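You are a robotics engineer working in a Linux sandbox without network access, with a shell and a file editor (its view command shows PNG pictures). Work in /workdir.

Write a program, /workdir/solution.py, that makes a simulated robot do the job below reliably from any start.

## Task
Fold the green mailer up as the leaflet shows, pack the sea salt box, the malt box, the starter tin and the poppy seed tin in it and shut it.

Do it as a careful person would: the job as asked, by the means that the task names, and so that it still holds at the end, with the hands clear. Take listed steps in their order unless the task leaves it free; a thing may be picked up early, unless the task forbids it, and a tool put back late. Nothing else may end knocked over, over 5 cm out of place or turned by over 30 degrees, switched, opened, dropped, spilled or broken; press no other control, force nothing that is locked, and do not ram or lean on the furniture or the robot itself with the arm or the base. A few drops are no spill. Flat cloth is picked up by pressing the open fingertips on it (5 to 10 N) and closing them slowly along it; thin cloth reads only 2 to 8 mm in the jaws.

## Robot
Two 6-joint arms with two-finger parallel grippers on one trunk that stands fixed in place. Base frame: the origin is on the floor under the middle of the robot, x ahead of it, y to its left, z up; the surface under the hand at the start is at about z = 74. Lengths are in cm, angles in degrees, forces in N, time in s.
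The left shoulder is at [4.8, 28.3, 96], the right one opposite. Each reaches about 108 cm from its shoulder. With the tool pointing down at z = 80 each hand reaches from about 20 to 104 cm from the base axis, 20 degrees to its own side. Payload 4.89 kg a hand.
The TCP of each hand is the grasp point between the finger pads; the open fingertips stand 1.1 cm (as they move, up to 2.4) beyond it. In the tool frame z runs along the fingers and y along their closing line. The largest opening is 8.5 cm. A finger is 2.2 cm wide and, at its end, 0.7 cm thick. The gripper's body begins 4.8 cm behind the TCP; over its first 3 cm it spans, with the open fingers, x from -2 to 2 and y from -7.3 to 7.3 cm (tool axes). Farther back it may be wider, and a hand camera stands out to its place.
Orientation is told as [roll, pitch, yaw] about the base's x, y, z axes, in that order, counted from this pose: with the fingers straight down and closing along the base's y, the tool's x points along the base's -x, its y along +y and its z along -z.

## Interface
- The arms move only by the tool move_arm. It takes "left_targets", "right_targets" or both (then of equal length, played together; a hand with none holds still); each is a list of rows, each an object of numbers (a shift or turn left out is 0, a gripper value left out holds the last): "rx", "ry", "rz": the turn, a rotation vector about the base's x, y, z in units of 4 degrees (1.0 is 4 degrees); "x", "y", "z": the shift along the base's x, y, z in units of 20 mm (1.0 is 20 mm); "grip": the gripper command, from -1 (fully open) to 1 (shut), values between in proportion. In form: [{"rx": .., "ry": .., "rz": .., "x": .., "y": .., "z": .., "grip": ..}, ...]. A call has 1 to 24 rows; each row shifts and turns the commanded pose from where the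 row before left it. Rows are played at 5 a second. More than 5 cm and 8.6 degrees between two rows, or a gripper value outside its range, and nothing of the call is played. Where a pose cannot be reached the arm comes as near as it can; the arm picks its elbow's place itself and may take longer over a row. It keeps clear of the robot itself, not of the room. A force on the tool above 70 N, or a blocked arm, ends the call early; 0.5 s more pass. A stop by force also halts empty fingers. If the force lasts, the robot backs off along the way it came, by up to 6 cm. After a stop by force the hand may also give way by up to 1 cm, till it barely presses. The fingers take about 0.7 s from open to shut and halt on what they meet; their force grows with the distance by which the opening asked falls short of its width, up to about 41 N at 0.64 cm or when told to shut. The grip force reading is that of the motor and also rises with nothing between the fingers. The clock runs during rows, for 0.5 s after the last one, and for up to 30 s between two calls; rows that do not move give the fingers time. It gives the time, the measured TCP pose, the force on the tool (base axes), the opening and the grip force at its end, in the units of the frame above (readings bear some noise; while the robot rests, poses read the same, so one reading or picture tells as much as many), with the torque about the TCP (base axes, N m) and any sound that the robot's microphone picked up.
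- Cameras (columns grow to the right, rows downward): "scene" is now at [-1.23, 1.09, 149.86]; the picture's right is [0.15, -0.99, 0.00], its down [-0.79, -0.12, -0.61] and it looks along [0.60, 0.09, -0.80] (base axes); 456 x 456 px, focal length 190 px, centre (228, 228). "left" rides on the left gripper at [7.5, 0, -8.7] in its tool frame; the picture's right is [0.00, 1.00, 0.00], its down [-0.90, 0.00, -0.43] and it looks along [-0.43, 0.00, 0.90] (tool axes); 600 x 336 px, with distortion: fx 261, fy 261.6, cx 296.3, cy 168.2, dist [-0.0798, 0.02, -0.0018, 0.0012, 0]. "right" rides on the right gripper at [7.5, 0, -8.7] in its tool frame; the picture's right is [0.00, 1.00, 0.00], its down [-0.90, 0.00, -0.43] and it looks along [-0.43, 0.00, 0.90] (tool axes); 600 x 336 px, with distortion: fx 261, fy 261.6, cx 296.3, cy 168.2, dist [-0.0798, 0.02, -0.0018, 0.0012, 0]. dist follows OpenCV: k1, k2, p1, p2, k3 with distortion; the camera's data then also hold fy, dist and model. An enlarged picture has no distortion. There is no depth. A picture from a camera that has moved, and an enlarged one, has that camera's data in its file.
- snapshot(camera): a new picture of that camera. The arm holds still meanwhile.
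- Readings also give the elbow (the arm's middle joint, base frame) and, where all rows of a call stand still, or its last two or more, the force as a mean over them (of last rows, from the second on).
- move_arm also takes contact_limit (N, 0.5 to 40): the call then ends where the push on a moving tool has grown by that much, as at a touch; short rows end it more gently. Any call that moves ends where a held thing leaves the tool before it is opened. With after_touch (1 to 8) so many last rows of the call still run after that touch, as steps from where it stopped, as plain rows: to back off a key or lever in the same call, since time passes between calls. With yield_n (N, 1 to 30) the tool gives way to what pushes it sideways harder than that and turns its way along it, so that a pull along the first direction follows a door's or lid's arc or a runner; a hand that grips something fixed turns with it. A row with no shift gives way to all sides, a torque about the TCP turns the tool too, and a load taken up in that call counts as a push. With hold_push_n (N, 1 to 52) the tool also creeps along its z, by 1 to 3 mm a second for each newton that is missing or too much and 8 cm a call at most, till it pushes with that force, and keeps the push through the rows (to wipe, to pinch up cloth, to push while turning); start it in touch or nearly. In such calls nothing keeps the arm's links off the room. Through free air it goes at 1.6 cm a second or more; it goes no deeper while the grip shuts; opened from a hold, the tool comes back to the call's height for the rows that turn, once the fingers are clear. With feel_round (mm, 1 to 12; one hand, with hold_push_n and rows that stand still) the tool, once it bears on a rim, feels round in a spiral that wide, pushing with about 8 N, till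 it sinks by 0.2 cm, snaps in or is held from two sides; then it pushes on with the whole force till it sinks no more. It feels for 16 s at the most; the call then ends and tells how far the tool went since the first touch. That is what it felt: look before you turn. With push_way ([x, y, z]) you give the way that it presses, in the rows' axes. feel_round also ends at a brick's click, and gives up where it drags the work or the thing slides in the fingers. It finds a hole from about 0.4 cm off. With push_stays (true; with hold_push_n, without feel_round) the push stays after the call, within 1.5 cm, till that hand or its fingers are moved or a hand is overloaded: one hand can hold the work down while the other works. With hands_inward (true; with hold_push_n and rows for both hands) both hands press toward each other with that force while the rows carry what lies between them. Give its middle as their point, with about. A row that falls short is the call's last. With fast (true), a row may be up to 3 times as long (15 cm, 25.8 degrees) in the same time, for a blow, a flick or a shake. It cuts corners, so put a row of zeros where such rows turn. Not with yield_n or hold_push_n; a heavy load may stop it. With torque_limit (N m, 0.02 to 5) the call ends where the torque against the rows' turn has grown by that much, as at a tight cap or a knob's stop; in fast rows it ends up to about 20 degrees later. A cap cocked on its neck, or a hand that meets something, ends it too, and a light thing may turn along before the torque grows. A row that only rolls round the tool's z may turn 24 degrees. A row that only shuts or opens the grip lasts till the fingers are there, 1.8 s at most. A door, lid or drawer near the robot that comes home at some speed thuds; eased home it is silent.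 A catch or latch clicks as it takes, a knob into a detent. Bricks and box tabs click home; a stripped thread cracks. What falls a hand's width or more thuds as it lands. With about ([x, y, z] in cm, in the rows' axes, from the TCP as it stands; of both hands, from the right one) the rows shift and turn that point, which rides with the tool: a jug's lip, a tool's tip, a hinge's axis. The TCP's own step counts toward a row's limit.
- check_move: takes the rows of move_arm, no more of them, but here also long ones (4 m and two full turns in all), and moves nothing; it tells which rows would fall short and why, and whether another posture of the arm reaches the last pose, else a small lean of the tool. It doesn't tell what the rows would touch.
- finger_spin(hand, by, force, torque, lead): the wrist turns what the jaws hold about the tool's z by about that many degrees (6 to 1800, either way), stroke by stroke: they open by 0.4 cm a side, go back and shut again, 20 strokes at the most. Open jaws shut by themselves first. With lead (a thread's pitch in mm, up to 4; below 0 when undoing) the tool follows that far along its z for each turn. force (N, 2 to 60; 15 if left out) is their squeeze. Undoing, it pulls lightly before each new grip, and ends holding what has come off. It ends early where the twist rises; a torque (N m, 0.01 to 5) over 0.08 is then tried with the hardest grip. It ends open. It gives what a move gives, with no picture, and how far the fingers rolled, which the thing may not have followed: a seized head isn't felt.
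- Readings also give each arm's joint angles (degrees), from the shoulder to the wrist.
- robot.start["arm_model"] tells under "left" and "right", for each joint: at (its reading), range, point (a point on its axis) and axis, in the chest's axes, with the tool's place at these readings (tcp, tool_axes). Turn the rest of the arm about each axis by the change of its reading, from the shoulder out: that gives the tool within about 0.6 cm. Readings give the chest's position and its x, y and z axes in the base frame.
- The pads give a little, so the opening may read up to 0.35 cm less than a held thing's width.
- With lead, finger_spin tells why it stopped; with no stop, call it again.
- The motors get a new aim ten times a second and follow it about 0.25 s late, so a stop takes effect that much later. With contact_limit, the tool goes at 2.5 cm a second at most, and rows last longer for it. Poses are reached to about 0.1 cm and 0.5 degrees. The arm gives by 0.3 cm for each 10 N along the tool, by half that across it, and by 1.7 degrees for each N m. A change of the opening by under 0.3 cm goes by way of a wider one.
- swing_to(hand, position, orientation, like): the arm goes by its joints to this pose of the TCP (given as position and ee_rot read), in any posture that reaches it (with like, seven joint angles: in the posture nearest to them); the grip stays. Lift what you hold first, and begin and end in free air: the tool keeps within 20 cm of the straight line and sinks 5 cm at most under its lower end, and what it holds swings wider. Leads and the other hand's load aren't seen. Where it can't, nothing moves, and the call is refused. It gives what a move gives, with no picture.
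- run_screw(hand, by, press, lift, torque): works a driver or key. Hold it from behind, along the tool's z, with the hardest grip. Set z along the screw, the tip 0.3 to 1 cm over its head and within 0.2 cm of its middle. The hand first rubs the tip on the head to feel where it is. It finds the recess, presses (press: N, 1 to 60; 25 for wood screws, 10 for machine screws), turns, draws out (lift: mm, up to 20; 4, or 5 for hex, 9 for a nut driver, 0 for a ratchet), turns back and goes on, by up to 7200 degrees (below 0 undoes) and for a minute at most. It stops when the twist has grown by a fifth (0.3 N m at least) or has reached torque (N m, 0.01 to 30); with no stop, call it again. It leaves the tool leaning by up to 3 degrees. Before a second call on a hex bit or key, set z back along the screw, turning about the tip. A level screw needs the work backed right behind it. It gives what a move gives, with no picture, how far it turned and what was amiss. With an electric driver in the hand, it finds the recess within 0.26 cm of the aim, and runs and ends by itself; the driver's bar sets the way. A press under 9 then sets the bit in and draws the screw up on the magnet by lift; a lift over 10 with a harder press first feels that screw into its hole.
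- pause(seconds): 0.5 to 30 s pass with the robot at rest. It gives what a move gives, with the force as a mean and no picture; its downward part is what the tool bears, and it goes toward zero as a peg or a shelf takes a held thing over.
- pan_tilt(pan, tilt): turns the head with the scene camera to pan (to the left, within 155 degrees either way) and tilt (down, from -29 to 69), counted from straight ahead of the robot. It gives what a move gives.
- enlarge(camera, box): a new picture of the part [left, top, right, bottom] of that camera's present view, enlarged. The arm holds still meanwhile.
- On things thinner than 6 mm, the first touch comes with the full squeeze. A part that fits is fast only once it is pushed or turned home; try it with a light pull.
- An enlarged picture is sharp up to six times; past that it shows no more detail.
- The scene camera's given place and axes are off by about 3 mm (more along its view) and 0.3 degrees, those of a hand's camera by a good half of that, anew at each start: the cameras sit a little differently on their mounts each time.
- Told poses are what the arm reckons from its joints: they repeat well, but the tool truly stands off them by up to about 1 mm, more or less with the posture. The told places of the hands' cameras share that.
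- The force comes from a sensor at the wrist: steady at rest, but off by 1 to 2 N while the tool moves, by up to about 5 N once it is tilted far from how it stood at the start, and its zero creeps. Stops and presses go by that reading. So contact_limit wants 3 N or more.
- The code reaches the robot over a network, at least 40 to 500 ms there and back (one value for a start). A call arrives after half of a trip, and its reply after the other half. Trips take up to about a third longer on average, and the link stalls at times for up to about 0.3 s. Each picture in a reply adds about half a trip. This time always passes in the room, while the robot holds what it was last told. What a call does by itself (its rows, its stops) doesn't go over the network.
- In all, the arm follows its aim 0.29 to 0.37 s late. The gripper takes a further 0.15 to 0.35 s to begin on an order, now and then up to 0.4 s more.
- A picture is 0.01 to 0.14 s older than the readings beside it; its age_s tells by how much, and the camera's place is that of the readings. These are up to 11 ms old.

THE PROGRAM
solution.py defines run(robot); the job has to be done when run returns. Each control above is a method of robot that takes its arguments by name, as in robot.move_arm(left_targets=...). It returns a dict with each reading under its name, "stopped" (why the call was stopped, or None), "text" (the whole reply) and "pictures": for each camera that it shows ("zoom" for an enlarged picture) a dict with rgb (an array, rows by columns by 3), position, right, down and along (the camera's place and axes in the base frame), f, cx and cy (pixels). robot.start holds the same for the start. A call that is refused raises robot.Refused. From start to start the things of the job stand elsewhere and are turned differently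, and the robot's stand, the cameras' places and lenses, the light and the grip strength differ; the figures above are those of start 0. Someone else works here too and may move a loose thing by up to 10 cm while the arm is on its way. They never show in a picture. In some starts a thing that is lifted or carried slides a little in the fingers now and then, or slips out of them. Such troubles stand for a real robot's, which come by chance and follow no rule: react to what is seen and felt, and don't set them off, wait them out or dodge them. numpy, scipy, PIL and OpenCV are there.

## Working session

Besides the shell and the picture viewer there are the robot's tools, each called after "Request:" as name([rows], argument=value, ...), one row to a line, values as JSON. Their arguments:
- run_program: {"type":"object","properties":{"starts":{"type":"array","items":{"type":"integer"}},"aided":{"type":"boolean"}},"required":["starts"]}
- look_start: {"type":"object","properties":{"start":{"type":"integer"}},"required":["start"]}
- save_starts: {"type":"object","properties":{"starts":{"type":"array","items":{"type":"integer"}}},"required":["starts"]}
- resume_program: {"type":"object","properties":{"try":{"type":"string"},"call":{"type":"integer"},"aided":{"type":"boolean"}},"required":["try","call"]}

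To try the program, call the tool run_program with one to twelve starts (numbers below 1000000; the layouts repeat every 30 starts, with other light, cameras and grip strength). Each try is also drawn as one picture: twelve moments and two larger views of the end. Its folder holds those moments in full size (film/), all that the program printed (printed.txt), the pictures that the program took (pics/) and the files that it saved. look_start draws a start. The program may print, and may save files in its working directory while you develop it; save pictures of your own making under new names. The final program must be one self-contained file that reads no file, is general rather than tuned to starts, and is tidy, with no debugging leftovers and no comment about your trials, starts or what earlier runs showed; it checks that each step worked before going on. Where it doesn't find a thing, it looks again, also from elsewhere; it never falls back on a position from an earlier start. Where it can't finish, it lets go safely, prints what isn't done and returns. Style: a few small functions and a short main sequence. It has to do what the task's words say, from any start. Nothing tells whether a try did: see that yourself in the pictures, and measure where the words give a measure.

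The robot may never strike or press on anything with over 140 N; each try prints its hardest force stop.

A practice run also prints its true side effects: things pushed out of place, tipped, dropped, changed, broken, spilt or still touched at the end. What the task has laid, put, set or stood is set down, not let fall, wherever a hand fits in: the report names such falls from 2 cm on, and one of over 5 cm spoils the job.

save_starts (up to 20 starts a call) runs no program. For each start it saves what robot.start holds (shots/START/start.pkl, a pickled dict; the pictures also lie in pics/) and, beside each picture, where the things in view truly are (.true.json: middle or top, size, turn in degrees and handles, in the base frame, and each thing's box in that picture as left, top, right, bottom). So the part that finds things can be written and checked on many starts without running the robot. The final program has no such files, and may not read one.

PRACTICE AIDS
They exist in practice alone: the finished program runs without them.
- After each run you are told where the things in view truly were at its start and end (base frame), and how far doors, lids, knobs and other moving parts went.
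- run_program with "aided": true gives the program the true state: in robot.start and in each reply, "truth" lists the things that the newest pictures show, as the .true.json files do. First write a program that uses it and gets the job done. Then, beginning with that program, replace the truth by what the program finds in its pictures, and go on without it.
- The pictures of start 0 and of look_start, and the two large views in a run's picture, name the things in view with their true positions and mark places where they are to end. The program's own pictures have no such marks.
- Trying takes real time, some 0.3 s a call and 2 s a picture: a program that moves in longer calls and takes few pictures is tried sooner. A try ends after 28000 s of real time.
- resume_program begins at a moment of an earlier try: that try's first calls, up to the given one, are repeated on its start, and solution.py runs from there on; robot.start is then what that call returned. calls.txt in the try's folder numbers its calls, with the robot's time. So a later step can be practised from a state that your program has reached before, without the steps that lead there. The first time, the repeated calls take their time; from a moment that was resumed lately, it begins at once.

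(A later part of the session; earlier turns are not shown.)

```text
truly, at the end (base frame, cm): green mailer middle [79.3, -1.7, 74.1], turned -91.0 degrees; sea salt box middle [79.5, 0.9, 75.2], turned -1.0 degrees; green mailer inside top [79.7, -1.8, 74.3], turned -91.0 degrees; malt box middle [78.9, -4.7, 75.2], turned -1.0 degrees; starter tin middle [79.3, 1.4, 77.1], turned 3.0 degrees; poppy seed tin middle [79.7, -5.5, 77.1], turned 127.0 degrees; green mailer right lid wing middle [84.6, -12.3, 85.5], turned to -0.1 degrees (shut 90.0, open 0.0); green mailer tuck flap middle [82.6, -1.8, 92.1], turned to 61.7 degrees (shut 90.0, open 0.0); green mailer lid middle [84.8, -1.9, 85.5], turned to -1.1 degrees (shut 90.0, open 0.0); green mailer right wall top middle [79.1, -10.8, 80.3], turned to 81.5 degrees (shut 90.0, open 0.0); green mailer right outer wall middle [79.1, -11.1, 77.2], turned to 89.6 degrees (shut 90.0, open 0.0); green mailer right inner wall middle [79.1, -10.4, 77.4], turned to 97.8 degrees (shut 90.0, open 0.0); green mailer right front ear middle [76.0, -10.7, 77.1], turned to 89.5 degrees (shut 90.0, open 0.0); green mailer back wall middle [84.7, -1.9, 77.2], turned to 89.6 degrees (shut 90.0, open 0.0); green mailer left lid wing middle [85.0, 8.6, 85.5], turned to 1.0 degrees (shut 90.0, open 0.0); green mailer front wall middle [73.8, -1.6, 77.2], turned to 89.0 degrees (shut 90.0, open 0.0)
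truly, parts that move: green mailer right lid wing turns from 90 (shut) to 0 (open) degrees: 0 at the start, -0.2 to 6.1 on the way, -0.1 at the end; green mailer right back ear turns from 90 (shut) to 0 (open) degrees: 0 at the start, -61 to 156.9 on the way, 89.5 at the end; green mailer tuck flap turns from 90 (shut) to 0 (open) degrees: -0 at the start, -0 to 115.2 on the way, 61.7 at the end; green mailer right inner wall turns from 90 (shut) to 0 (open) degrees: 0 at the start, 0 to 108.8 on the way, 97.8 at the end; green mailer lid turns from 90 (shut) to 0 (open) degrees: -0 at the start, -4.4 to 6.9 on the way, -1.1 at the end; green mailer back wall turns from 90 (shut) to 0 (open) degrees: -0 at the start, -0.3 to 158.5 on the way, 89.6 at the end; green mailer left lid wing turns from 90 (shut) to 0 (open) degrees: 0 at the start, 0 to 7.7 on the way, 1 at the end; green mailer left back ear turns from 90 (shut) to 0 (open) degrees: 0 at the start, -61 to 159.4 on the way, 89.5 at the end
629s #340 TROUBLE fold_flap_and_left_wing the flap does not stay bent l[-20.0 -0.6 25.0] F[2 -1 1] w0.0 r[6.2 5.8 11.9] F[1 0 -0] w0.3
658s #352 TROUBLE fold_flap_and_left_wing the flap does not stay bent l[-19.9 -0.8 24.9] F[2 -2 1] w0.0 r[6.1 5.9 11.9] F[1 0 -0] w0.3
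686s #364 TROUBLE fold_flap_and_left_wing the flap does not stay bent l[-20.0 -0.8 25.0] F[3 -1 0] w0.0 r[6.2 5.9 11.9] F[1 1 -0] w0.3

start 751: the program ran to its end; ended at 636 s after 318 calls; force stops 0; side effects: none; picture: runs/129_start751/film.png
truly, at the start (base frame, cm): green mailer middle [76.0, 1.8, 74.1], turned -56.0 degrees; sea salt box middle [84.5, 37.1, 74.9], turned 141.0 degrees; green mailer inside top [76.4, 2.0, 74.3], turned -56.0 degrees; malt box middle [97.6, -17.8, 74.9], turned 30.0 degrees; starter tin middle [74.8, 37.0, 74.9], turned 115.0 degrees; poppy seed tin middle [76.0, -28.5, 74.9], turned 123.0 degrees; green mailer left inner wall middle [65.3, 17.6, 74.1], turned to 0.0 degrees (shut 90.0, open 0.0); blue handle middle [70.9, 46.0, 77.0], turned 0.0 degrees; green mailer left wall top middle [67.2, 14.8, 74.1], turned to 0.0 degrees (shut 90.0, open 0.0); green mailer right front ear middle [75.5, -12.3, 74.1], turned to -0.0 degrees (shut 90.0, open 0.0); green mailer left outer wall middle [69.1, 12.0, 74.1], turned to -0.0 degrees (shut 90.0, open 0.0); green mailer left front ear middle [62.8, 6.5, 74.1], turned to -0.0 degrees (shut 90.0, open 0.0); yellow handle middle [69.9, 54.5, 77.0], turned 0.0 degrees; green mailer left back ear middle [76.6, 15.8, 74.1], turned to 0.0 degrees (shut 90.0, open 0.0); green mailer front wall middle [69.0, -3.0, 74.1], turned to 0.0 degrees (shut 90.0, open 0.0); red handle middle [80.9, 45.0, 77.0], turned 0.0 degrees
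truly, at the end (base frame, cm): green mailer middle [73.9, 3.8, 74.1], turned -95.0 degrees; sea salt box middle [74.4, 6.8, 75.2], turned 176.0 degrees; green mailer inside top [74.3, 3.8, 74.3], turned -95.0 degrees; malt box middle [73.6, 1.1, 75.2], turned -3.0 degrees; starter tin middle [74.5, 7.4, 77.1], turned 90.0 degrees; blue handle middle [70.9, 46.0, 77.0], turned 0.0 degrees; green mailer right wall top middle [73.1, -5.2, 80.3], turned to 82.9 degrees (shut 90.0, open 0.0); green mailer left wall top middle [74.6, 12.8, 80.3], turned to 82.8 degrees (shut 90.0, open 0.0); green mailer right front ear middle [69.8, -4.9, 77.3], turned to 89.5 degrees (shut 90.0, open 0.0); red handle middle [80.9, 45.0, 77.0], turned 0.0 degrees; green mailer left front ear middle [71.2, 13.1, 77.3], turned to 89.4 degrees (shut 90.0, open 0.0); green mailer right outer wall middle [73.1, -5.5, 77.2], turned to 89.6 degrees (shut 90.0, open 0.0); green mailer left outer wall middle [74.6, 13.1, 77.2], turned to 89.6 degrees (shut 90.0, open 0.0); green mailer right inner wall middle [73.2, -4.8, 77.3], turned to 96.3 degrees (shut 90.0, open 0.0); green mailer right lid wing middle [73.3, -4.2, 77.8], turned to 93.3 degrees (shut 90.0, open 0.0); green mailer left inner wall middle [74.6, 12.4, 77.3], turned to 96.4 degrees (shut 90.0, open 0.0)
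truly, parts that move: green mailer left inner wall turns from 90 (shut) to 0 (open) degrees: 0 at the start, 0 to 109.5 on the way, 96.4 at the end; green mailer left wall top turns from 90 (shut) to 0 (open) degrees: 0 at the start, 0 to 99.2 on the way, 82.8 at the end; green mailer right front ear turns from 90 (shut) to 0 (open) degrees: -0 at the start, -0 to 167 on the way, 89.5 at the end; green mailer left outer wall turns from 90 (shut) to 0 (open) degrees: -0 at the start, -0 to 90.3 on the way, 89.6 at the end; green mailer left front ear turns from 90 (shut) to 0 (open) degrees: -0 at the start, -0 to 166 on the way, 89.4 at the end; green mailer left back ear turns from 90 (shut) to 0 (open) degrees: 0 at the start, -68.3 to 159.1 on the way, 89.5 at the end; green mailer front wall turns from 90 (shut) to 0 (open) degrees: 0 at the start, -3 to 90 on the way, 83 at the end; green mailer back wall turns from 90 (shut) to 0 (open) degrees: -0 at the start, -0.3 to 160.8 on the way, 91.3 at the end
ALL DONE err [-0.19 0.04] 0.1 | BW=91 FW=83 LBE=90 LFE=89 LIW=96 LLW=89 LOW=90 LWT=83 LID=91 RBE=90 RFE=90 RIW=96 RLW=93 ROW=90 RWT=83 TF=88 sea [-2.8 0.2 1.2] malt[2.9 -0.1 1.2] star[-3.5 0.3 3.1] popp[3.4 0.2 3.1]

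start 758: the program ran to its end; ended at 692 s after 366 calls; force stops 0; side effects: none; picture: runs/129_start758/film.png
truly, at the start (base frame, cm): green mailer middle [80.4, -3.9, 74.1], turned -169.0 degrees; sea salt box middle [74.1, 32.6, 74.9], turned -142.0 degrees; green mailer inside top [80.5, -4.3, 74.3], turned -169.0 degrees; malt box middle [65.5, -22.2, 74.9], turned -44.0 degrees; starter tin middle [65.8, 34.2, 74.9], turned 65.0 degrees; poppy seed tin middle [66.6, -30.8, 74.9], turned -8.0 degrees; green mailer right lid wing middle [73.3, -22.4, 74.1], turned to 0.0 degrees (shut 90.0, open 0.0); green mailer right back ear middle [70.8, -14.2, 74.1], turned to 0.0 degrees (shut 90.0, open 0.0); green mailer right front ear middle [67.7, 2.1, 74.1], turned to -0.0 degrees (shut 90.0, open 0.0); green mailer right inner wall middle [61.6, -7.5, 74.1], turned to -0.0 degrees (shut 90.0, open 0.0); green mailer right wall top middle [64.9, -6.9, 74.1], turned to -0.0 degrees (shut 90.0, open 0.0); green mailer right outer wall middle [68.2, -6.3, 74.1], turned to -0.0 degrees (shut 90.0, open 0.0); green mailer lid middle [83.5, -20.4, 74.1], turned to -0.0 degrees (shut 90.0, open 0.0); green mailer back wall middle [82.0, -12.3, 74.1], turned to -0.0 degrees (shut 90.0, open 0.0); green mailer tuck flap middle [85.0, -28.2, 74.1], turned to -0.0 degrees (shut 90.0, open 0.0); green mailer front wall middle [78.8, 4.3, 74.1], turned to 0.0 degrees (shut 90.0, open 0.0)
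truly, at the end (base frame, cm): green mailer middle [73.6, -2.7, 74.1], turned -95.0 degrees; sea salt box middle [74.0, 0.4, 75.2], turned 175.0 degrees; green mailer inside top [73.9, -2.7, 74.3], turned -95.0 degrees; malt box middle [73.6, -5.7, 75.2], turned -5.0 degrees; starter tin middle [74.0, 0.9, 77.1], turned 59.0 degrees; green mailer left wall top middle [74.3, 6.3, 80.3], turned to 82.4 degrees (shut 90.0, open 0.0); green mailer right wall top middle [72.8, -11.7, 80.3], turned to 81.3 degrees (shut 90.0, open 0.0); green mailer left front ear middle [71.0, 6.6, 77.3], turned to 89.6 degrees (shut 90.0, open 0.0); green mailer right front ear middle [69.4, -11.4, 77.3], turned to 89.4 degrees (shut 90.0, open 0.0); green mailer left outer wall middle [74.4, 6.6, 77.2], turned to 89.6 degrees (shut 90.0, open 0.0); green mailer right outer wall middle [72.7, -12.0, 77.2], turned to 89.6 degrees (shut 90.0, open 0.0); green mailer left inner wall middle [74.3, 5.9, 77.3], turned to 96.9 degrees (shut 90.0, open 0.0); green mailer left lid wing middle [74.4, 5.5, 77.8], turned to 89.0 degrees (shut 90.0, open 0.0); green mailer right inner wall middle [72.8, -11.3, 77.4], turned to 97.9 degrees (shut 90.0, open 0.0); green mailer right lid wing middle [72.9, -10.8, 77.8], turned to 91.6 degrees (shut 90.0, open 0.0); blue handle middle [70.9, 46.0, 77.0], turned 0.0 degrees
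truly, parts that move: green mailer right lid wing turns from 90 (shut) to 0 (open) degrees: 0 at the start, -0.3 to 162.8 on the way, 91.6 at the end; green mailer right back ear turns from 90 (shut) to 0 (open) degrees: 0 at the start, -60.6 to 157.7 on the way, 89.5 at the end; green mailer right front ear turns from 90 (shut) to 0 (open) degrees: -0 at the start, -0 to 167.4 on the way, 89.4 at the end; green mailer right inner wall turns from 90 (shut) to 0 (open) degrees: -0 at the start, -0 to 109.7 on the way, 97.9 at the end; green mailer right wall top turns from 90 (shut) to 0 (open) degrees: -0 at the start, -0 to 98.2 on the way, 81.3 at the end; green mailer right outer wall turns from 90 (shut) to 0 (open) degrees: -0 at the start, -0 to 90 on the way, 89.6 at the end; green mailer lid turns from 90 (shut) to 0 (open) degrees: -0 at the start, -4.9 to 91.3 on the way, 91.3 at the end; green mailer back wall turns from 90 (shut) to 0 (open) degrees: -0 at the start, -0.3 to 158.5 on the way, 91.3 at the end
ALL DONE err [0.02 -0.01] -0.4 | BW=91 FW=83 LBE=90 LFE=90 LIW=97 LLW=89 LOW=90 LWT=82 LID=91 RBE=90 RFE=89 RIW=98 RLW=92 ROW=90 RWT=81 TF=88 sea [-3.1 0.1 1.2] malt[3.0 0.3 1.2] star[-3.6 0.1 3.1] popp[3.3 0.2 3.1]

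start 765: the program ran to its end; ended at 594 s after 291 calls; force stops 0; side effects: none; picture: runs/129_start765/film.png
truly, at the start (base frame, cm): green mailer middle [74.9, -10.8, 74.1], turned -111.0 degrees; sea salt box middle [85.9, 18.6, 74.9], turned 160.0 degrees; green mailer inside top [75.3, -10.9, 74.3], turned -111.0 degrees; malt box middle [73.2, -38.1, 74.9], turned 157.0 degrees; starter tin middle [69.2, 27.4, 74.9], turned -33.0 degrees; poppy seed tin middle [101.4, -38.0, 74.9], turned 55.0 degrees; green mailer right inner wall middle [68.1, -28.6, 74.1], turned to 0.0 degrees (shut 90.0, open 0.0); green mailer right wall top middle [69.3, -25.5, 74.1], turned to 0.0 degrees (shut 90.0, open 0.0); green mailer left front ear middle [71.2, 2.8, 74.1], turned to -0.0 degrees (shut 90.0, open 0.0); green mailer right outer wall middle [70.5, -22.3, 74.1], turned to -0.0 degrees (shut 90.0, open 0.0); green mailer right back ear middle [78.6, -24.3, 74.1], turned to 0.0 degrees (shut 90.0, open 0.0); blue handle middle [70.9, 36.0, 77.0], turned 0.0 degrees; green mailer right lid wing middle [86.9, -26.5, 74.1], turned to 0.0 degrees (shut 90.0, open 0.0); green mailer right front ear middle [63.1, -18.4, 74.1], turned to -0.0 degrees (shut 90.0, open 0.0); green mailer front wall middle [67.0, -7.8, 74.1], turned to 0.0 degrees (shut 90.0, open 0.0); green mailer left wall top middle [80.5, 4.0, 74.1], turned to 0.0 degrees (shut 90.0, open 0.0)
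truly, at the end (base frame, cm): green mailer middle [72.1, -7.2, 74.1], turned -89.0 degrees; sea salt box middle [85.9, 18.6, 74.9], turned 160.0 degrees; green mailer inside top [72.5, -7.2, 74.3], turned -89.0 degrees; malt box middle [73.2, -38.1, 74.9], turned 157.0 degrees; starter tin middle [69.2, 27.4, 74.9], turned -33.0 degrees; poppy seed tin middle [101.4, -38.0, 74.9], turned 55.0 degrees; green mailer left lid wing middle [77.2, 3.3, 85.5], turned to 1.1 degrees (shut 90.0, open 0.0); green mailer left wall top middle [72.0, 1.8, 80.3], turned to 83.9 degrees (shut 90.0, open 0.0); blue handle middle [70.9, 36.0, 77.0], turned 0.0 degrees; green mailer left front ear middle [68.9, 1.7, 77.1], turned to 89.5 degrees (shut 90.0, open 0.0); green mailer left outer wall middle [72.0, 2.1, 77.2], turned to 89.6 degrees (shut 90.0, open 0.0); green mailer left inner wall middle [72.0, 1.4, 77.3], turned to 95.4 degrees (shut 90.0, open 0.0); green mailer tuck flap middle [77.1, -7.2, 93.4], turned to 1.0 degrees (shut 90.0, open 0.0); green mailer left back ear middle [75.0, 1.8, 77.1], turned to 89.5 degrees (shut 90.0, open 0.0); red handle middle [80.9, 35.0, 77.0], turned 0.0 degrees; green mailer lid middle [77.3, -7.2, 85.5], turned to 0.9 degrees (shut 90.0, open 0.0)
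truly, parts that move: green mailer right inner wall turns from 90 (shut) to 0 (open) degrees: 0 at the start, 0 to 108.2 on the way, 95 at the end; green mailer right wall top turns from 90 (shut) to 0 (open) degrees: 0 at the start, 0 to 98.1 on the way, 84.3 at the end; green mailer left front ear turns from 90 (shut) to 0 (open) degrees: -0 at the start, -0 to 167.7 on the way, 89.5 at the end; green mailer right outer wall turns from 90 (shut) to 0 (open) degrees: -0 at the start, -0 to 89.9 on the way, 89.6 at the end; green mailer right back ear turns from 90 (shut) to 0 (open) degrees: 0 at the start, -71.8 to 159 on the way, 89.5 at the end; green mailer right lid wing turns from 90 (shut) to 0 (open) degrees: 0 at the start, 0 to 6.4 on the way, 1.2 at the end; green mailer right front ear turns from 90 (shut) to 0 (open) degrees: -0 at the start, -0 to 166.3 on the way, 89.5 at the end; green mailer front wall turns from 90 (shut) to 0 (open) degrees: 0 at the start, -2.9 to 89.7 on the way, 89.1 at the end
443s #202 TROUBLE pack_goods the sea salt box could not be packed l[-27.0 -7.9 14.0] F[-0 2 1] w0.0 r[38.6 -18.5 20.0] F[-0 0 -0] w0.0
516s #245 TROUBLE pack_goods the sea salt box could not be packed l[-27.0 -8.1 14.0] F[0 1 0] w0.0 r[38.6 -18.5 20.0] F[-0 -0 -0] w0.0
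589s #288 TROUBLE pack_goods the sea salt box could not be packed l[-27.0 -8.0 14.0] F[-0 1 -0] w0.0 r[38.6 -18.5 20.0] F[-0 -0 0] w0.0

start 772: the program ran to its end; ended at 730 s after 349 calls; force stops 0; side effects: none; picture: runs/129_start772/film.png
truly, at the start (base frame, cm): green mailer middle [72.0, -8.6, 74.1], turned -97.0 degrees; sea salt box middle [85.0, 26.3, 74.9], turned -107.0 degrees; green mailer inside top [72.4, -8.7, 74.3], turned -97.0 degrees; malt box middle [89.0, -40.3, 74.9], turned -107.0 degrees; starter tin middle [94.1, 10.9, 74.9], turned 95.0 degrees; poppy seed tin middle [69.2, -41.5, 74.9], turned 11.0 degrees; green mailer right inner wall middle [69.6, -27.6, 74.1], turned to 0.0 degrees (shut 90.0, open 0.0); green mailer right wall top middle [70.0, -24.3, 74.1], turned to 0.0 degrees (shut 90.0, open 0.0); green mailer left front ear middle [65.1, 3.7, 74.1], turned to -0.0 degrees (shut 90.0, open 0.0); green mailer right front ear middle [62.3, -18.9, 74.1], turned to -0.0 degrees (shut 90.0, open 0.0); green mailer right outer wall middle [70.5, -20.9, 74.1], turned to -0.0 degrees (shut 90.0, open 0.0); blue handle middle [70.9, 36.0, 77.0], turned 0.0 degrees; green mailer left inner wall middle [74.3, 10.3, 74.1], turned to 0.0 degrees (shut 90.0, open 0.0); green mailer left wall top middle [73.9, 7.0, 74.1], turned to 0.0 degrees (shut 90.0, open 0.0); green mailer left outer wall middle [73.5, 3.7, 74.1], turned to -0.0 degrees (shut 90.0, open 0.0); green mailer right back ear middle [78.8, -20.9, 74.1], turned to 0.0 degrees (shut 90.0, open 0.0)
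truly, at the end (base frame, cm): green mailer middle [73.9, -7.0, 74.1], turned -91.0 degrees; sea salt box middle [74.0, -3.7, 75.2], turned -179.0 degrees; green mailer inside top [74.3, -7.0, 74.3], turned -91.0 degrees; malt box middle [74.3, -9.9, 75.2], turned 179.0 degrees; starter tin middle [73.8, -3.6, 77.1], turned 97.0 degrees; blue handle middle [70.9, 36.0, 77.0], turned 0.0 degrees; green mailer left wall top middle [74.0, 2.0, 80.3], turned to 82.8 degrees (shut 90.0, open 0.0); green mailer right wall top middle [73.8, -16.0, 80.3], turned to 82.9 degrees (shut 90.0, open 0.0); green mailer left front ear middle [70.6, 2.0, 77.3], turned to 89.5 degrees (shut 90.0, open 0.0); green mailer right front ear middle [70.4, -16.0, 77.3], turned to 89.6 degrees (shut 90.0, open 0.0); green mailer left outer wall middle [74.0, 2.3, 77.2], turned to 89.6 degrees (shut 90.0, open 0.0); green mailer right outer wall middle [73.8, -16.4, 77.2], turned to 89.6 degrees (shut 90.0, open 0.0); green mailer left inner wall middle [74.0, 1.6, 77.3], turned to 96.5 degrees (shut 90.0, open 0.0); green mailer left lid wing middle [74.1, 1.2, 77.8], turned to 89.0 degrees (shut 90.0, open 0.0); green mailer right inner wall middle [73.8, -15.7, 77.3], turned to 96.4 degrees (shut 90.0, open 0.0); green mailer right lid wing middle [74.0, -15.1, 77.8], turned to 92.5 degrees (shut 90.0, open 0.0)
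truly, parts that move: green mailer right inner wall turns from 90 (shut) to 0 (open) degrees: 0 at the start, 0 to 108.8 on the way, 96.4 at the end; green mailer right wall top turns from 90 (shut) to 0 (open) degrees: 0 at the start, 0 to 99.2 on the way, 82.9 at the end; green mailer left front ear turns from 90 (shut) to 0 (open) degrees: -0 at the start, -0 to 169.6 on the way, 89.5 at the end; green mailer right front ear turns from 90 (shut) to 0 (open) degrees: -0 at the start, -0 to 167.2 on the way, 89.6 at the end; green mailer right outer wall turns from 90 (shut) to 0 (open) degrees: -0 at the start, -0 to 90.3 on the way, 89.6 at the end; green mailer left inner wall turns from 90 (shut) to 0 (open) degrees: 0 at the start, 0 to 109.5 on the way, 96.5 at the end; green mailer left wall top turns from 90 (shut) to 0 (open) degrees: 0 at the start, -0.5 to 98.9 on the way, 82.8 at the end; green mailer left outer wall turns from 90 (shut) to 0 (open) degrees: -0 at the start, -0 to 90.1 on the way, 89.6 at the end
599s #299 TROUBLE fold_flap_and_left_wing the flap does not stay bent l[-20.0 -0.6 25.0] F[2 -0 0] w0.0 r[6.2 5.8 11.9] F[-1 0 -2] w0.3
ALL DONE err [0.10 0.04] 0.3 | BW=91 FW=83 LBE=90 LFE=90 LIW=96 LLW=89 LOW=90 LWT=83 LID=92 RBE=90 RFE=90 RIW=96 RLW=92 ROW=90 RWT=83 TF=87 sea [-3.4 0.0 1.2] malt[2.8 0.4 1.2] star[-3.5 -0.2 3.1] popp[3.4 0.5 3.1]

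start 779: the program ran to its end; ended at 803 s after 349 calls; force stops 0; side effects: none; picture: runs/129_start779/film.png
truly, at the start (base frame, cm): green mailer middle [71.7, -2.0, 74.1], turned -108.0 degrees; sea salt box middle [83.9, 25.4, 74.9], turned -82.0 degrees; green mailer inside top [72.1, -2.2, 74.3], turned -108.0 degrees; malt box middle [85.7, -37.2, 74.9], turned 107.0 degrees; starter tin middle [66.4, 22.0, 74.9], turned 131.0 degrees; poppy seed tin middle [76.4, -37.3, 74.9], turned -77.0 degrees; green mailer left front ear middle [67.2, 11.3, 74.1], turned to -0.0 degrees (shut 90.0, open 0.0); green mailer front wall middle [63.7, 0.5, 74.1], turned to 0.0 degrees (shut 90.0, open 0.0); green mailer left wall top middle [76.5, 13.0, 74.1], turned to 0.0 degrees (shut 90.0, open 0.0); green mailer left outer wall middle [75.4, 9.8, 74.1], turned to -0.0 degrees (shut 90.0, open 0.0); green mailer left inner wall middle [77.5, 16.2, 74.1], turned to 0.0 degrees (shut 90.0, open 0.0); green mailer right inner wall middle [66.0, -20.3, 74.1], turned to 0.0 degrees (shut 90.0, open 0.0); blue handle middle [70.9, 41.0, 77.0], turned 0.0 degrees; green mailer right wall top middle [67.0, -17.1, 74.1], turned to 0.0 degrees (shut 90.0, open 0.0); green mailer right outer wall middle [68.0, -13.9, 74.1], turned to -0.0 degrees (shut 90.0, open 0.0); green mailer left back ear middle [83.1, 6.3, 74.1], turned to 0.0 degrees (shut 90.0, open 0.0)
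truly, at the end (base frame, cm): green mailer middle [73.7, -5.3, 74.1], turned -90.0 degrees; sea salt box middle [74.2, -2.5, 75.2], turned 0.0 degrees; green mailer inside top [74.1, -5.3, 74.3], turned -90.0 degrees; malt box middle [73.9, -8.3, 75.2], turned -179.0 degrees; starter tin middle [74.1, -2.1, 77.1], turned 132.0 degrees; green mailer left wall top middle [73.8, 3.7, 80.3], turned to 81.3 degrees (shut 90.0, open 0.0); green mailer right wall top middle [73.7, -14.4, 80.3], turned to 82.3 degrees (shut 90.0, open 0.0); green mailer left front ear middle [70.4, 3.7, 77.3], turned to 89.4 degrees (shut 90.0, open 0.0); green mailer right front ear middle [70.3, -14.3, 77.3], turned to 89.7 degrees (shut 90.0, open 0.0); green mailer left outer wall middle [73.8, 4.0, 77.2], turned to 89.6 degrees (shut 90.0, open 0.0); green mailer right outer wall middle [73.7, -14.7, 77.2], turned to 89.6 degrees (shut 90.0, open 0.0); green mailer left inner wall middle [73.8, 3.3, 77.4], turned to 97.9 degrees (shut 90.0, open 0.0); green mailer left lid wing middle [73.9, 2.9, 77.9], turned to 89.0 degrees (shut 90.0, open 0.0); blue handle middle [70.9, 41.0, 77.0], turned 0.0 degrees; green mailer right inner wall middle [73.7, -14.0, 77.3], turned to 97.0 degrees (shut 90.0, open 0.0); green mailer right lid wing middle [73.8, -13.4, 77.9], turned to 93.6 degrees (shut 90.0, open 0.0)
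truly, parts that move: green mailer left front ear turns from 90 (shut) to 0 (open) degrees: -0 at the start, -0 to 167.9 on the way, 89.4 at the end; green mailer front wall turns from 90 (shut) to 0 (open) degrees: 0 at the start, -2.9 to 90 on the way, 82.9 at the end; green mailer left wall top turns from 90 (shut) to 0 (open) degrees: 0 at the start, -0.6 to 98.8 on the way, 81.3 at the end; green mailer left outer wall turns from 90 (shut) to 0 (open) degrees: -0 at the start, -0 to 90 on the way, 89.6 at the end; green mailer left inner wall turns from 90 (shut) to 0 (open) degrees: 0 at the start, 0 to 109.2 on the way, 97.9 at the end; green mailer right inner wall turns from 90 (shut) to 0 (open) degrees: 0 at the start, 0 to 109.1 on the way, 97 at the end; green mailer right wall top turns from 90 (shut) to 0 (open) degrees: 0 at the start, 0 to 98.8 on the way, 82.3 at the end; green mailer right outer wall turns from 90 (shut) to 0 (open) degrees: -0 at the start, -0 to 90 on the way, 89.6 at the end
659s #299 TROUBLE fold_flap_and_left_wing the flap does not stay bent l[-20.0 -0.5 24.9] F[1 -0 -0] w0.0 r[6.2 5.9 11.9] F[2 -1 0] w0.3
ALL DONE err [0.01 0.15] -0.2 | BW=90 FW=83 LBE=90 LFE=89 LIW=98 LLW=89 LOW=90 LWT=81 LID=91 RBE=90 RFE=90 RIW=97 RLW=94 ROW=90 RWT=82 TF=88 sea [-2.8 0.3 1.2] malt[3.0 0.1 1.2] star[-3.2 0.2 3.1] popp[-3.1 0.2 5.0]

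start 786: the program ran to its end; ended at 788 s after 364 calls; force stops 0; side effects: none; picture: runs/129_start786/film.png
truly, at the start (base frame, cm): green mailer middle [76.6, -12.7, 74.1], turned -56.0 degrees; sea salt box middle [72.1, 14.5, 74.9], turned 76.0 degrees; green mailer inside top [76.9, -12.5, 74.3], turned -56.0 degrees; malt box middle [100.1, -34.4, 74.9], turned 43.0 degrees; starter tin middle [85.0, 14.9, 74.9], turned 38.0 degrees; poppy seed tin middle [76.3, -41.1, 74.9], turned 7.0 degrees; green mailer left inner wall middle [66.0, 3.2, 74.1], turned to 0.0 degrees (shut 90.0, open 0.0); green mailer front wall middle [69.6, -17.4, 74.1], turned to 0.0 degrees (shut 90.0, open 0.0); green mailer left wall top middle [67.8, 0.4, 74.1], turned to 0.0 degrees (shut 90.0, open 0.0); green mailer left front ear middle [63.3, -7.8, 74.1], turned to -0.0 degrees (shut 90.0, open 0.0); green mailer right front ear middle [75.9, -26.8, 74.1], turned to -0.0 degrees (shut 90.0, open 0.0); green mailer left outer wall middle [69.7, -2.4, 74.1], turned to -0.0 degrees (shut 90.0, open 0.0); green mailer left back ear middle [77.2, 1.4, 74.1], turned to 0.0 degrees (shut 90.0, open 0.0); blue handle middle [70.9, 36.0, 77.0], turned 0.0 degrees; green mailer left lid wing middle [84.7, 5.3, 74.1], turned to 0.0 degrees (shut 90.0, open 0.0); green mailer right outer wall middle [83.4, -23.0, 74.1], turned to -0.0 degrees (shut 90.0, open 0.0)
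truly, at the end (base frame, cm): green mailer middle [75.3, -8.9, 74.1], turned -92.0 degrees; sea salt box middle [75.9, -5.9, 75.2], turned -4.0 degrees; green mailer inside top [75.7, -8.9, 74.3], turned -92.0 degrees; malt box middle [76.2, -12.3, 75.2], turned 2.0 degrees; starter tin middle [75.8, -5.7, 77.1], turned 36.0 degrees; green mailer left wall top middle [75.6, 0.1, 80.3], turned to 82.7 degrees (shut 90.0, open 0.0); green mailer right wall top middle [75.0, -17.9, 80.3], turned to 81.8 degrees (shut 90.0, open 0.0); blue handle middle [70.9, 36.0, 77.0], turned 0.0 degrees; green mailer left front ear middle [72.2, 0.2, 77.3], turned to 89.6 degrees (shut 90.0, open 0.0); green mailer right front ear middle [71.6, -17.8, 77.3], turned to 89.4 degrees (shut 90.0, open 0.0); green mailer left outer wall middle [75.6, 0.5, 77.2], turned to 89.6 degrees (shut 90.0, open 0.0); green mailer right outer wall middle [75.0, -18.2, 77.2], turned to 89.6 degrees (shut 90.0, open 0.0); green mailer left inner wall middle [75.6, -0.3, 77.3], turned to 96.6 degrees (shut 90.0, open 0.0); green mailer left lid wing middle [75.6, -0.7, 77.8], turned to 90.2 degrees (shut 90.0, open 0.0); green mailer right inner wall middle [75.0, -17.5, 77.4], turned to 97.5 degrees (shut 90.0, open 0.0); green mailer right lid wing middle [75.1, -17.0, 77.8], turned to 93.3 degrees (shut 90.0, open 0.0)
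truly, parts that move: green mailer left inner wall turns from 90 (shut) to 0 (open) degrees: 0 at the start, 0 to 110.4 on the way, 96.6 at the end; green mailer front wall turns from 90 (shut) to 0 (open) degrees: 0 at the start, -3 to 89.7 on the way, 83 at the end; green mailer left wall top turns from 90 (shut) to 0 (open) degrees: 0 at the start, -0.6 to 99.1 on the way, 82.7 at the end; green mailer left front ear turns from 90 (shut) to 0 (open) degrees: -0 at the start, -0 to 168.8 on the way, 89.6 at the end; green mailer right front ear turns from 90 (shut) to 0 (open) degrees: -0 at the start, -0 to 167.6 on the way, 89.4 at the end; green mailer left outer wall turns from 90 (shut) to 0 (open) degrees: -0 at the start, -0 to 90.3 on the way, 89.6 at the end; green mailer left back ear turns from 90 (shut) to 0 (open) degrees: 0 at the start, -69.5 to 158.9 on the way, 89.5 at the end; green mailer left lid wing turns from 90 (shut) to 0 (open) degrees: 0 at the start, 0 to 169.1 on the way, 90.2 at the end
624s #302 TROUBLE fold_flap_and_left_wing the flap does not stay bent l[-20.0 -0.9 25.0] F[-0 0 0] w0.0 r[6.2 5.7 11.9] F[0 -0 2] w0.3
655s #314 TROUBLE fold_flap_and_left_wing the flap does not stay bent l[-20.1 -0.7 25.0] F[-0 -0 1] w0.0 r[6.2 5.8 12.0] F[1 -1 3] w0.3
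ALL DONE err [0.22 0.05] 0.2 | BW=91 FW=83 LBE=90 LFE=90 LIW=97 LLW=90 LOW=90 LWT=83 LID=91 RBE=90 RFE=89 RIW=98 RLW=93 ROW=90 RWT=82 TF=88 sea [-3.2 0.5 1.2] malt[3.2 1.0 1.2] star[-3.4 0.3 3.1] popp[3.7 1.0 3.1]
```

```bash
cd /workdir; grep -h "flap=" runs/129_*/log.txt | sed 's/.*flap=//' | tr '\n' ' '; echo; sed -n '/SAVED fold_side_walls/,$p' runs/129_start765/log.txt | cut -c1-200 | head -14; echo; sed -n '/SAVED fold_side_walls/,/SAVED pack_goods/p' runs/129_start779/log.txt | grep -v observe | cut -c1-200; ls runs/129_start765/pics/*.png | xargs -n1 basename | sed 's/.png//; s/_zoom/z/; s/_left/L/; s/_right/R/; s/_scene/S/' | tr '\n' ' '; sed -n '/^def choose_grasp/,/^def pick_up/p' solution.py
```

```text
46/56 0/57 0/61 45/63 16/56 16/59 20/62 80/57 -0/57 49/61 0/57 0/60 -0/62 46/56 46/56 8/57 49/60 -0/57 54/61 -0/56 -0/59 43/62 
374s #162 SAVED fold_side_walls
377s #164 observe [72.1 -7.2 -89.3] e[0.0 -0.0]-0
377s #166 pick_up None w0.00 sea [86 19]m0.07 e[0.2 0.1]
386s #169 observe [72.1 -7.2 -89.3] e[0.0 -0.0]-0
386s #171 pick_up None w0.00 sea [86 19]m0.07 e[0.1 0.1]
394s #174 observe [72.1 -7.2 -89.3] e[0.0 -0.0]-0
394s #176 pick_up None w0.00 sea [86 19]m0.07 e[0.2 0.1]
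403s #179 observe [72.1 -7.2 -89.3] e[0.0 -0.0]-0
403s #181 pick_up None w0.00 sea [86 19]m0.07 e[0.2 0.1]
411s #184 observe [72.1 -7.2 -89.3] e[0.0 -0.0]-0
411s #186 pick_up None w0.00 sea [86 19]m0.07 e[0.2 0.1]
420s #189 observe [72.1 -7.2 -89.3] e[0.0 -0.0]-0
420s #191 pick_up None w0.00 sea [86 19]m0.07 e[0.2 0.1]
428s #194 observe [72.1 -7.2 -89.3] e[0.0 -0.0]-0

419s #177 SAVED fold_side_walls
444s #192 pick_up [-174.9 8.0 3.8] w3.81 sea [84 25]m0.06 e[-0.0 0.2]
450s #194 choose_slot [-2.8 0.4 0.3]
465s #199 put_down None [-2.8 0.4 0.9]
470s #203 find_in_tray [-2.5 0.8 1.2] m0.22 e[0.4 -0.3 0.0]
501s #221 pick_up [-166.9 8.0 3.8] w3.81 malt[86 -37]m0.06 e[0.0 0.0]
506s #223 choose_slot [2.8 0.4 0.3]
522s #228 put_down None [2.8 0.4 0.9]
526s #232 find_in_tray [2.8 0.4 1.2] m0.12 e[0.1 0.0 0.0]
556s #249 pick_up [-92.9 8.0 4.9] w4.87 star[65 24]m0.12 e[0.1 0.1]
558s #251 choose_slot [-3.3 0.4 2.2]
573s #256 put_down None [-3.3 0.4 2.8]
577s #260 find_in_tray [-2.9 0.5 3.2] m0.07 e[0.1 -0.3 0.1]
606s #277 pick_up [-82.9 8.0 4.9] w4.87 popp[77 -37]m0.10 e[0.4 0.2]
609s #279 choose_slot [-3.3 0.4 4.1]
623s #284 put_down None [-3.3 0.4 4.7]
628s #288 find_in_tray [-3.5 0.4 4.7] m0.29 e[0.3 0.4 -0.3]
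636s #291 SAVED pack_goods
000L 000R 000S 001S 003z 007R 011R 014z 016z 017z 018z 021z 033z 034z 036z 039z 051z 052z 053z 062z 071z 094z 109z 110z 116z 122z 130z 136z 142z 143z 154z 172z 173z 183z 198z 200z 201z 202z 206z 207z 208z 211z 212z 213z 216z 217z 218z 222z 223z 224z 227z 228z 229z 232z 233z 234z 238z 239z 240z 242z 246z 247z 248z 252z 253z 254z 257z 258z 259z 262z 263z 264z 268z 269z 270z 273z 274z 275z 278z 279z 280z 284z 285z 286z 288z 292z 293z 294z 297z 298z 299z 303z 304z 305z 308z 309z 310z 313z 314z 315z 319z 320z 321z 324z 325z 326z 329z 330z 331z 333z def choose_grasp(job, side, good):
    """The bearing, lean and width of the best grasp, or None."""
    points, options = obstacles(job, good.name), []
    along = good.yaw - np.degrees(np.arctan2(job.axes[1, 0], job.axes[0, 0]))
    is_round = good.size[0] == good.size[1]
    for offset in range(0, 360, 15 if is_round else 90):
        bearing, width = wrap(along + offset + 90) - 90, good.size[1 if offset % 180 == 0 else 0]
        for lean in (8, 18, 28, 38):
            room = min(clearance(points, [grip_point(job, good, lean), leaning(bearing, lean), width + 2.2]), 1.5)
            cost = 0.9 * (not suits_tray(good, lean, width)) - room + abs(bearing + 90) / 400 + lean / 100
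            if abs(bearing + 90) < 105 and room > -0.3:
                options.append((cost, bearing, lean, width))
    for _, bearing, lean, width in sorted(options):
        if job.reaches(side, [grip_point(job, good, lean) + (0, 1, 0), leaning(bearing, lean), width + 2.2]):
            return bearing, lean, width
    return None


def travel(job, side, pose, **options):
    """Go to a pose over the table, round the outside of the mailer if that stands up."""
    start, end = job.tip(side), pose[0]
    ways = []
    if np.linalg.norm((end - start)[:2]) > 6 or np.linalg.norm(turn_between(job.orientation(side), pose[1])) > 45:
        height = max(end[2], min(start[2], 9), CARRY_HEIGHT)
        first, last = vec(*start[:2], max(start[2], height)), vec(*end[:2], height)
        out, back = (vec(side * max(side * u, 25 if job.mailer.get('back') else 0), v, z) for u, v, z in (first, last))
        lean = np.degrees(np.arccos(-max(job.orientation(side)[2, 2], pose[1][2, 2], -0.99)))
        ways = [first, out, [None, leaning(-90, lean)], back, [None, *pose[1:]], last]
    return job.go(side, ways + [pose], **options)


def pick_up(job, side, name):
```

```bash
cd /workdir; sed -n '/^COLOURS/,/^class Job/p' solution.py; sed -n '/^def survey/,/^def /p' solution.py
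```

```text
COLOURS = {  # how each thing usually looks, and how it looks in the shade or overturned
    'sea salt box': (is_white, is_grey),
    'malt box': (lambda red, yellow, level: (red > 0.02) & (red < 0.2) & (yellow > 0.31),
                 lambda red, yellow, level: (red > 0.02) & (red < 0.2) & (yellow > 0.23)),
    'starter tin': (lambda red, yellow, level: (red > 0.08) & (red > yellow + 0.04), is_grey),
    'poppy seed tin': (lambda red, yellow, level: (red < 0.05) & (yellow < -0.03), is_grey),
}


class Good:
    """One of the things to pack, as it lies: its corners in the robot's frame, and how well it was seen."""

    def __init__(self, name, shape, centre, yaw, misfit):
        self.name, self.centre, self.yaw, self.misfit = name, centre, yaw, misfit
        self.size = np.ptp(shape, axis=0)
        self.corners = shape @ turn(z=yaw).T + centre


def fit_good(picture, name, patch, floor, doubt):
    """The place and posture in which a thing's outline matches a patch of pixels best."""
    extent, fits = (patch @ RIM.T).max(0), []
    for posture, shape in enumerate(BOX_POSTURES if 'box' in name else TIN_POSTURES):
        centre = picture.ground((patch.min(0) + patch.max(0)) / 2, floor + shape[:, 2].max())
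        slopes = RIM @ (picture.project(centre + np.eye(3)[:2]) - picture.project(centre)).T
        scale = np.sqrt(2 * np.mean(slopes ** 2))
        for yaw in range(0, 180, 2 if posture == 0 and 'box' in name else 10):
            error = extent - (picture.project(shape @ turn(z=yaw).T + centre) @ RIM.T).max(0)
            error += np.clip(-error.mean(), 0, 1.2 + 0.1 * scale)  # the colour fades at the outline
            shift = np.linalg.lstsq(slopes, error, rcond=None)[0]
            misfit = np.sqrt(np.mean((error - slopes @ shift) ** 2)) / scale
            fits.append((misfit + 0.08 * (posture > 0), yaw, posture, centre + (*shift, 0), shape))
    misfit, yaw, _, centre, shape = min(fits, key=lambda fit: fit[:3])
    return Good(name, shape, centre, yaw, misfit + doubt)


def patches(picture, colour, scale):
    """The outlines of the patches of a colour that are about as large as one of the goods."""
    rgb = cv2.GaussianBlur(picture.rgb, (0, 0), 0.7)
    mask = np.uint8(colour(*tints(rgb), rgb[..., 1]))
    for operation, size in ((cv2.MORPH_OPEN, 0.15), (cv2.MORPH_CLOSE, 0.8), (cv2.MORPH_OPEN, 0.5)):
        kernel = cv2.getStructuringElement(cv2.MORPH_ELLIPSE, (int(size * scale) | 1,) * 2)
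        mask = cv2.morphologyEx(mask, operation, kernel)
    found = [hull(contour) for contour in cv2.findContours(mask, cv2.RETR_EXTERNAL, cv2.CHAIN_APPROX_NONE)[0]]
    return [patch for patch in found if 3 < cv2.contourArea(patch) / scale ** 2 < 90]


def find_good(picture, name, floor, near, within):
    """The best match for a thing within some distance of a point, or None."""
    scale = picture.lens[0, 0] / np.linalg.norm(near - picture.place)
    goods = [fit_good(picture, name, patch, floor, doubt)
             for colour, doubt in zip(COLOURS[name], (0, 0.1)) for patch in patches(picture, colour, scale)]
    goods = [good for good in goods if good.misfit < 0.3 and np.linalg.norm(good.centre - near) < within]
    return min(goods, key=lambda good: good.misfit + 0.2 * np.linalg.norm(good.centre - near) / within, default=None)

# ---------------------------------------------------------------- the table and what is on it

POSE = {'x': 2, 'y': 2, 'yaw': 6}


class Job(Arms):
def survey(job, names):
    """Find the named goods on the table, and return the pictures of it."""
    pictures = [job.look(vec(82, y, TABLE), 33) for y in (27, -27)]
    missing = set(names)
    for group in chain([pictures], ([picture] for picture in views_from_above(job))):
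        for name in sorted(missing):
            seen = [find_good(picture, name, TABLE, vec(82, job.mailer['y'], TABLE), 58) for picture in group]
            seen = [good for good in seen if good and -2 < good.centre[0] - job.edge[0] < 48]
            if seen:
                job.goods[name] = min(seen, key=lambda good: good.misfit)
                missing.remove(name)
        if not missing:
            return pictures
    raise Trouble('not found: ' + ', '.join(sorted(missing)))


def map_table(job, pictures):
```

```bash
cd /workdir; sed -n '/^def map_table/,/^def choose_grasp/p' solution.py; sed -n '/^def choose_goal/,/^def fold_back_wall/p' solution.py | head -120
```

```text
def map_table(job, pictures):
    """Mark where the wood is bare but for the job's things, and where other things may stand up.

    Any coloured patch may stand up, unless it is printed on white paper.
    """
    job.bare, job.tall = np.zeros((2, *GRID.shape[:2]), bool)
    for picture in pictures:
        rgb = cv2.GaussianBlur(picture.rgb, (0, 0), 1)
        red, yellow = tints(rgb)
        own = outlines(job.mailer) + [good.corners for good in job.goods.values()]
        own = cv2.dilate(draw(red.shape, [hull(picture.project(corners)) for corners in own]), np.ones((13, 13))) > 0
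        other = without_specks(~(own | (abs(red - 0.115) < 0.075) & (abs(yellow - 0.21) < 0.1)))
        white = without_specks(other & is_white(red, yellow, rgb[..., 1]), 3)
        coloured = without_specks(other & (np.hypot(red, yellow) > 0.12) & without_specks(~white, 61))
        job.bare |= sample(np.uint8(~other), picture.project(GRID + (0, 0, TABLE))) > 0
        for height in (3, 4.5, 6):
            job.tall |= sample(np.uint8(coloured), picture.project(GRID + (0, 0, TABLE + height))) > 0
    behind_edge = GRID[..., 0] - edge_x(job, GRID[..., 1])
    job.bare &= behind_edge > 0
    job.tall &= behind_edge > 5


def distance_to(mask):
    return cv2.distanceTransform(np.uint8(mask == 0), cv2.DIST_L2, 5) * CELL


# ---------------------------------------------------------------- handling the goods

GRIP_HEIGHT = 0.55
CARRY_HEIGHT = 3.5


def obstacles(job, but):
    """Points on everything that a hand should keep clear of, in the mailer's frame."""
    points = [GRID[job.tall] + (0, 0, TABLE + height) for height in (2, 4, 6.5)]
    points += [EDGES[name][0] @ axes.T + shift for name, (axes, shift) in frames(job.mailer).items()]
    points += [(good.corners + np.roll(good.corners, shift, 0)) / 2
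               for name, good in job.goods.items() if name != but for shift in (0, 2, 4)]
    points = job.to_mailer(np.concatenate(points))
    return points[points[:, 2] > 0.6]


def clearance(points, pose):
    """About how near the gripper comes to any of the points."""
    point, axes, opening = pose
    x, y, depth = ((points - point) @ axes * (1, 1, -1)).T
    half, links = opening / 2, 6.1 + opening / 8.5
    wide = blend(depth, (0, 0.6, 3.8, 4.2, 8, 10.5, 12, 21),
                 (half + 0.7, half + 1.25, half + 1.25, half + 2.6, links, links, 3.7, 5))
    ahead = blend(depth, (3.8, 6, 9, 10, 14, 17), (1.1, 1.9, 1.9, 9.3, 9.3, 5))
    behind = blend(depth, (3.8, 6, 9, 10), (1.1, 1.9, 1.9, 5))
    return np.max([abs(y) - wide, x - ahead, -x - behind, -depth], axis=0).min(initial=9)


def leaning(bearing, lean):
    """Pads upright, the camera toward the bearing and the wrist leaning that way too."""
    return turn(z=bearing + 90) @ tool(-90, 0, -lean)


def side_of(job, name):
    return 1 if job.to_mailer(job.goods[name].centre)[0] > 0 else -1


def grip_point(job, good, lean):
    """Where the fingertips take a thing: low, but clear of the table."""
    height = max(GRIP_HEIGHT, 0.25 + 1.1 * cos_sin(lean)[1])
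    return job.to_mailer(good.centre) + (0, 0, good.size[2] / 2 - 1.9 + height)


def suits_tray(good, lean, width):
    return lean < 20 and width == good.size[1]


def choose_grasp(job, side, good):
def choose_goal(job):
    """The place at the table's edge with the most room for the hands and the fewest goods in the way."""
    options, tall = [], distance_to(job.tall)
    for y in range(-10, 11, 2):
        goal = {'x': edge_x(job, y) + OVERHANG, 'y': y, 'z': TABLE, 'yaw': job.edge[1] - 90}
        poses = plan_slide(job, goal)
        ends = on_grid(vec(goal['x'] + DRAW_IN, poses[-1]['y'], 0) + np.outer((-1, 1), (0, 30, 0)))
        cramped = max(0, 10 - sample(tall, ends[None]).min())
        cost = cramped + len(in_the_way(job, area_needed(poses))) + abs(poses[-1]['y']) / 8
        options.append((cost + abs(poses[-1]['y'] - y) / 4, y, goal))
    return min(options)[2]


def slide_blank(job, corners, poses):
    """Stand a fingertip on the table in each of two corners, and push the blank through its poses.

    The fingers push with their narrow sides, as their backs tend to climb on the card.
    """
    (u, v, _), at_flap = corners[0], max(corner[1] for corner in corners) > 20
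    across = at_flap and u * v * (poses[-1]['yaw'] - poses[0]['yaw']) > 0
    tip, camera = (vec(1.1, 0.65), 0) if across else (vec(0.65, 1.1), 90)
    camera += 180 * (abs(wrap(poses[len(poses) // 2]['yaw'] + camera)) < 90)
    play = (0.3, 0.3) if at_flap else (0.65, 0)

    def at(side, blank, gap, height):
        point = corner_point(blank, corners[side > 0], tip + gap) + (0, 0, height)
        lean = turn(y=-2.5 * max(overreach(side, *point[:2]) - 1.5, 0))
        return [job.to_mailer(point), job.axes.T @ lean @ turn(z=blank['yaw']) @ tool(camera), 0]

    job.move({side: [at(side, poses[0], 1.2, height) for height in (7, 2.5)] for side in HAND}, 4)
    now, found = fit_mailer(job.look(pivot(poses[0]), 28), poses[0], POSE, span=8)
    if found < 100 or apart(now, poses[0]) > 0.8:
        return
    height = {}
    for side in HAND:
        job.go(side, [at(side, poses[0], 1.2, 0.6)], 0.5, contact_limit=5)
        touched = job.go(side, [at(side, poses[0], 1.2, -0.35)], 0.12, contact_limit=4)
        height[side] = 0.04 + (job.tip(side)[2] if touched else 0.05)
        if height[side] > 0.26:
            return
        job.go(side, [at(side, poses[0], 1.2, height[side])])
    job.move({side: [at(side, pose, play, height[side]) for pose in poses + poses[-1:]]
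              + [at(side, poses[-1], 1, height[side] + 0.1)] for side in HAND}, 1, contact_limit=12)


def place_blank(job):
    """Clear the goods from its way and bring the blank square to the table's edge, front wall overhanging."""
    goal = None
    for _ in range(24):
        locate_blank(job)
        map_table(job, survey(job, COLOURS))
        goal = goal or choose_goal(job)
        job.take_frame(goal)
        needed = area_needed(plan_slide(job, goal))
        for name in in_the_way(job, needed)[:1]:
            side = side_of(job, name)
            grasp = pick_up(job, side, name)
            if grasp:
                set_aside(job, side, name, grasp, needed)
            break
        else:
            if in_place(job.mailer, goal):
                return job.take_frame(job.mailer)
            slide_blank(job, *plan_stroke(job, job.mailer, goal))
    raise Trouble("the flat mailer could not be brought to the table's edge")



# ---------------------------------------------------------------- folding the tray

def hand(side, swing=0, out=0, ahead=0):
    """A hand's orientation: the camera swung toward its own side, the wrist leaning out and toward the lid."""
    return tool(side * swing - 90, side * out, ahead)


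def stand_by(job, sides=HAND):
    """Take the hands out to the sides of the mailer."""
    job.move({side: [[vec(27 * side, -8, 14), hand(side), 0]] for side in sides})


def observe(job, *folds):
    """Find the mailer's place anew, and the angles of the named folds."""
    picture = job.look(job.to_robot(vec(0, 5, 4)), 26)
    mailer = job.mailer
    for _ in range(2):
        mailer = fit_mailer(picture, mailer, POSE, span=12)[0]
        for fold in folds:
            least = -44 if 'ear' in fold[0] else 56 if fold == 'back' and 'front' in mailer else 0
            mailer[fold] = find_fold(picture, mailer, fold, range(least, 125, 4))
        mailer, found = fit_mailer(picture, mailer, {**POSE, **dict.fromkeys(folds, 8)}, span=6)
        if found > 130:
            job.mailer = mailer
            job.take_frame(mailer)
            return [mailer[fold] for fold in folds]
        picture = job.look(job.to_robot(vec(0, 5, 4)), 36)
        mailer = search_mailer(picture, job.mailer, np.arange(-45, 46, 3))
        check(mailer, 'the mailer is not found')
    raise Trouble('the mailer is not folded as it should be')


def behind_back_wall(side, angle, radius=19, u=5.8):
    axes = hand(side, blend(angle, (10, 90), (0, 90)), blend(angle, (20, 70, 120, 160), (60, 48, 15, 10)),
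                blend(angle, (20, 90, 120, 160), (-4, 12, 15, 5)))
    cos, sin = cos_sin(angle)
    return against((side * u, 5.4 + radius * cos, HALF_CARD + radius * sin), (0, sin, -cos), axes)


def raise_back_wall(job, side):
    """Tip the blank over the table's edge to get a finger under its flap; then hold the base and lift the flap."""
    spot, pressing = vec(-3 * side, -11.2, 0), hand(-side, out=10)
    x, y, _ = job.to_robot(spot)
    depth = 0.21 * (edge_x(job, y) - x) - 2 * HALF_CARD
    job.mailer['back'] = 10
    job.move({-side: [[spot + (0, 0, 6), pressing, 0], spot + (0, 0, 1)],
              side: [[vec(14 * side, 23.7, 8), behind_back_wall(side, 0)[1], 0], vec(11 * side, 23.7, 2.4)]})
    job.go(-side, [against(spot - (0, 0, depth), (0, 0, 1), pressing, gap=0)], 0.3)
    job.go(side, [vec(5.8 * side, 23.7, 2.4)], 2)
    job.go(-side, [spot + (0, 0, 1), spot + (0, 0, 5), [vec(-side, -0.5, 6), hand(-side, ahead=-38), 8],
                   vec(-side, -0.5, 2.6)], 2)
    job.hold_down(-side, 14)
```

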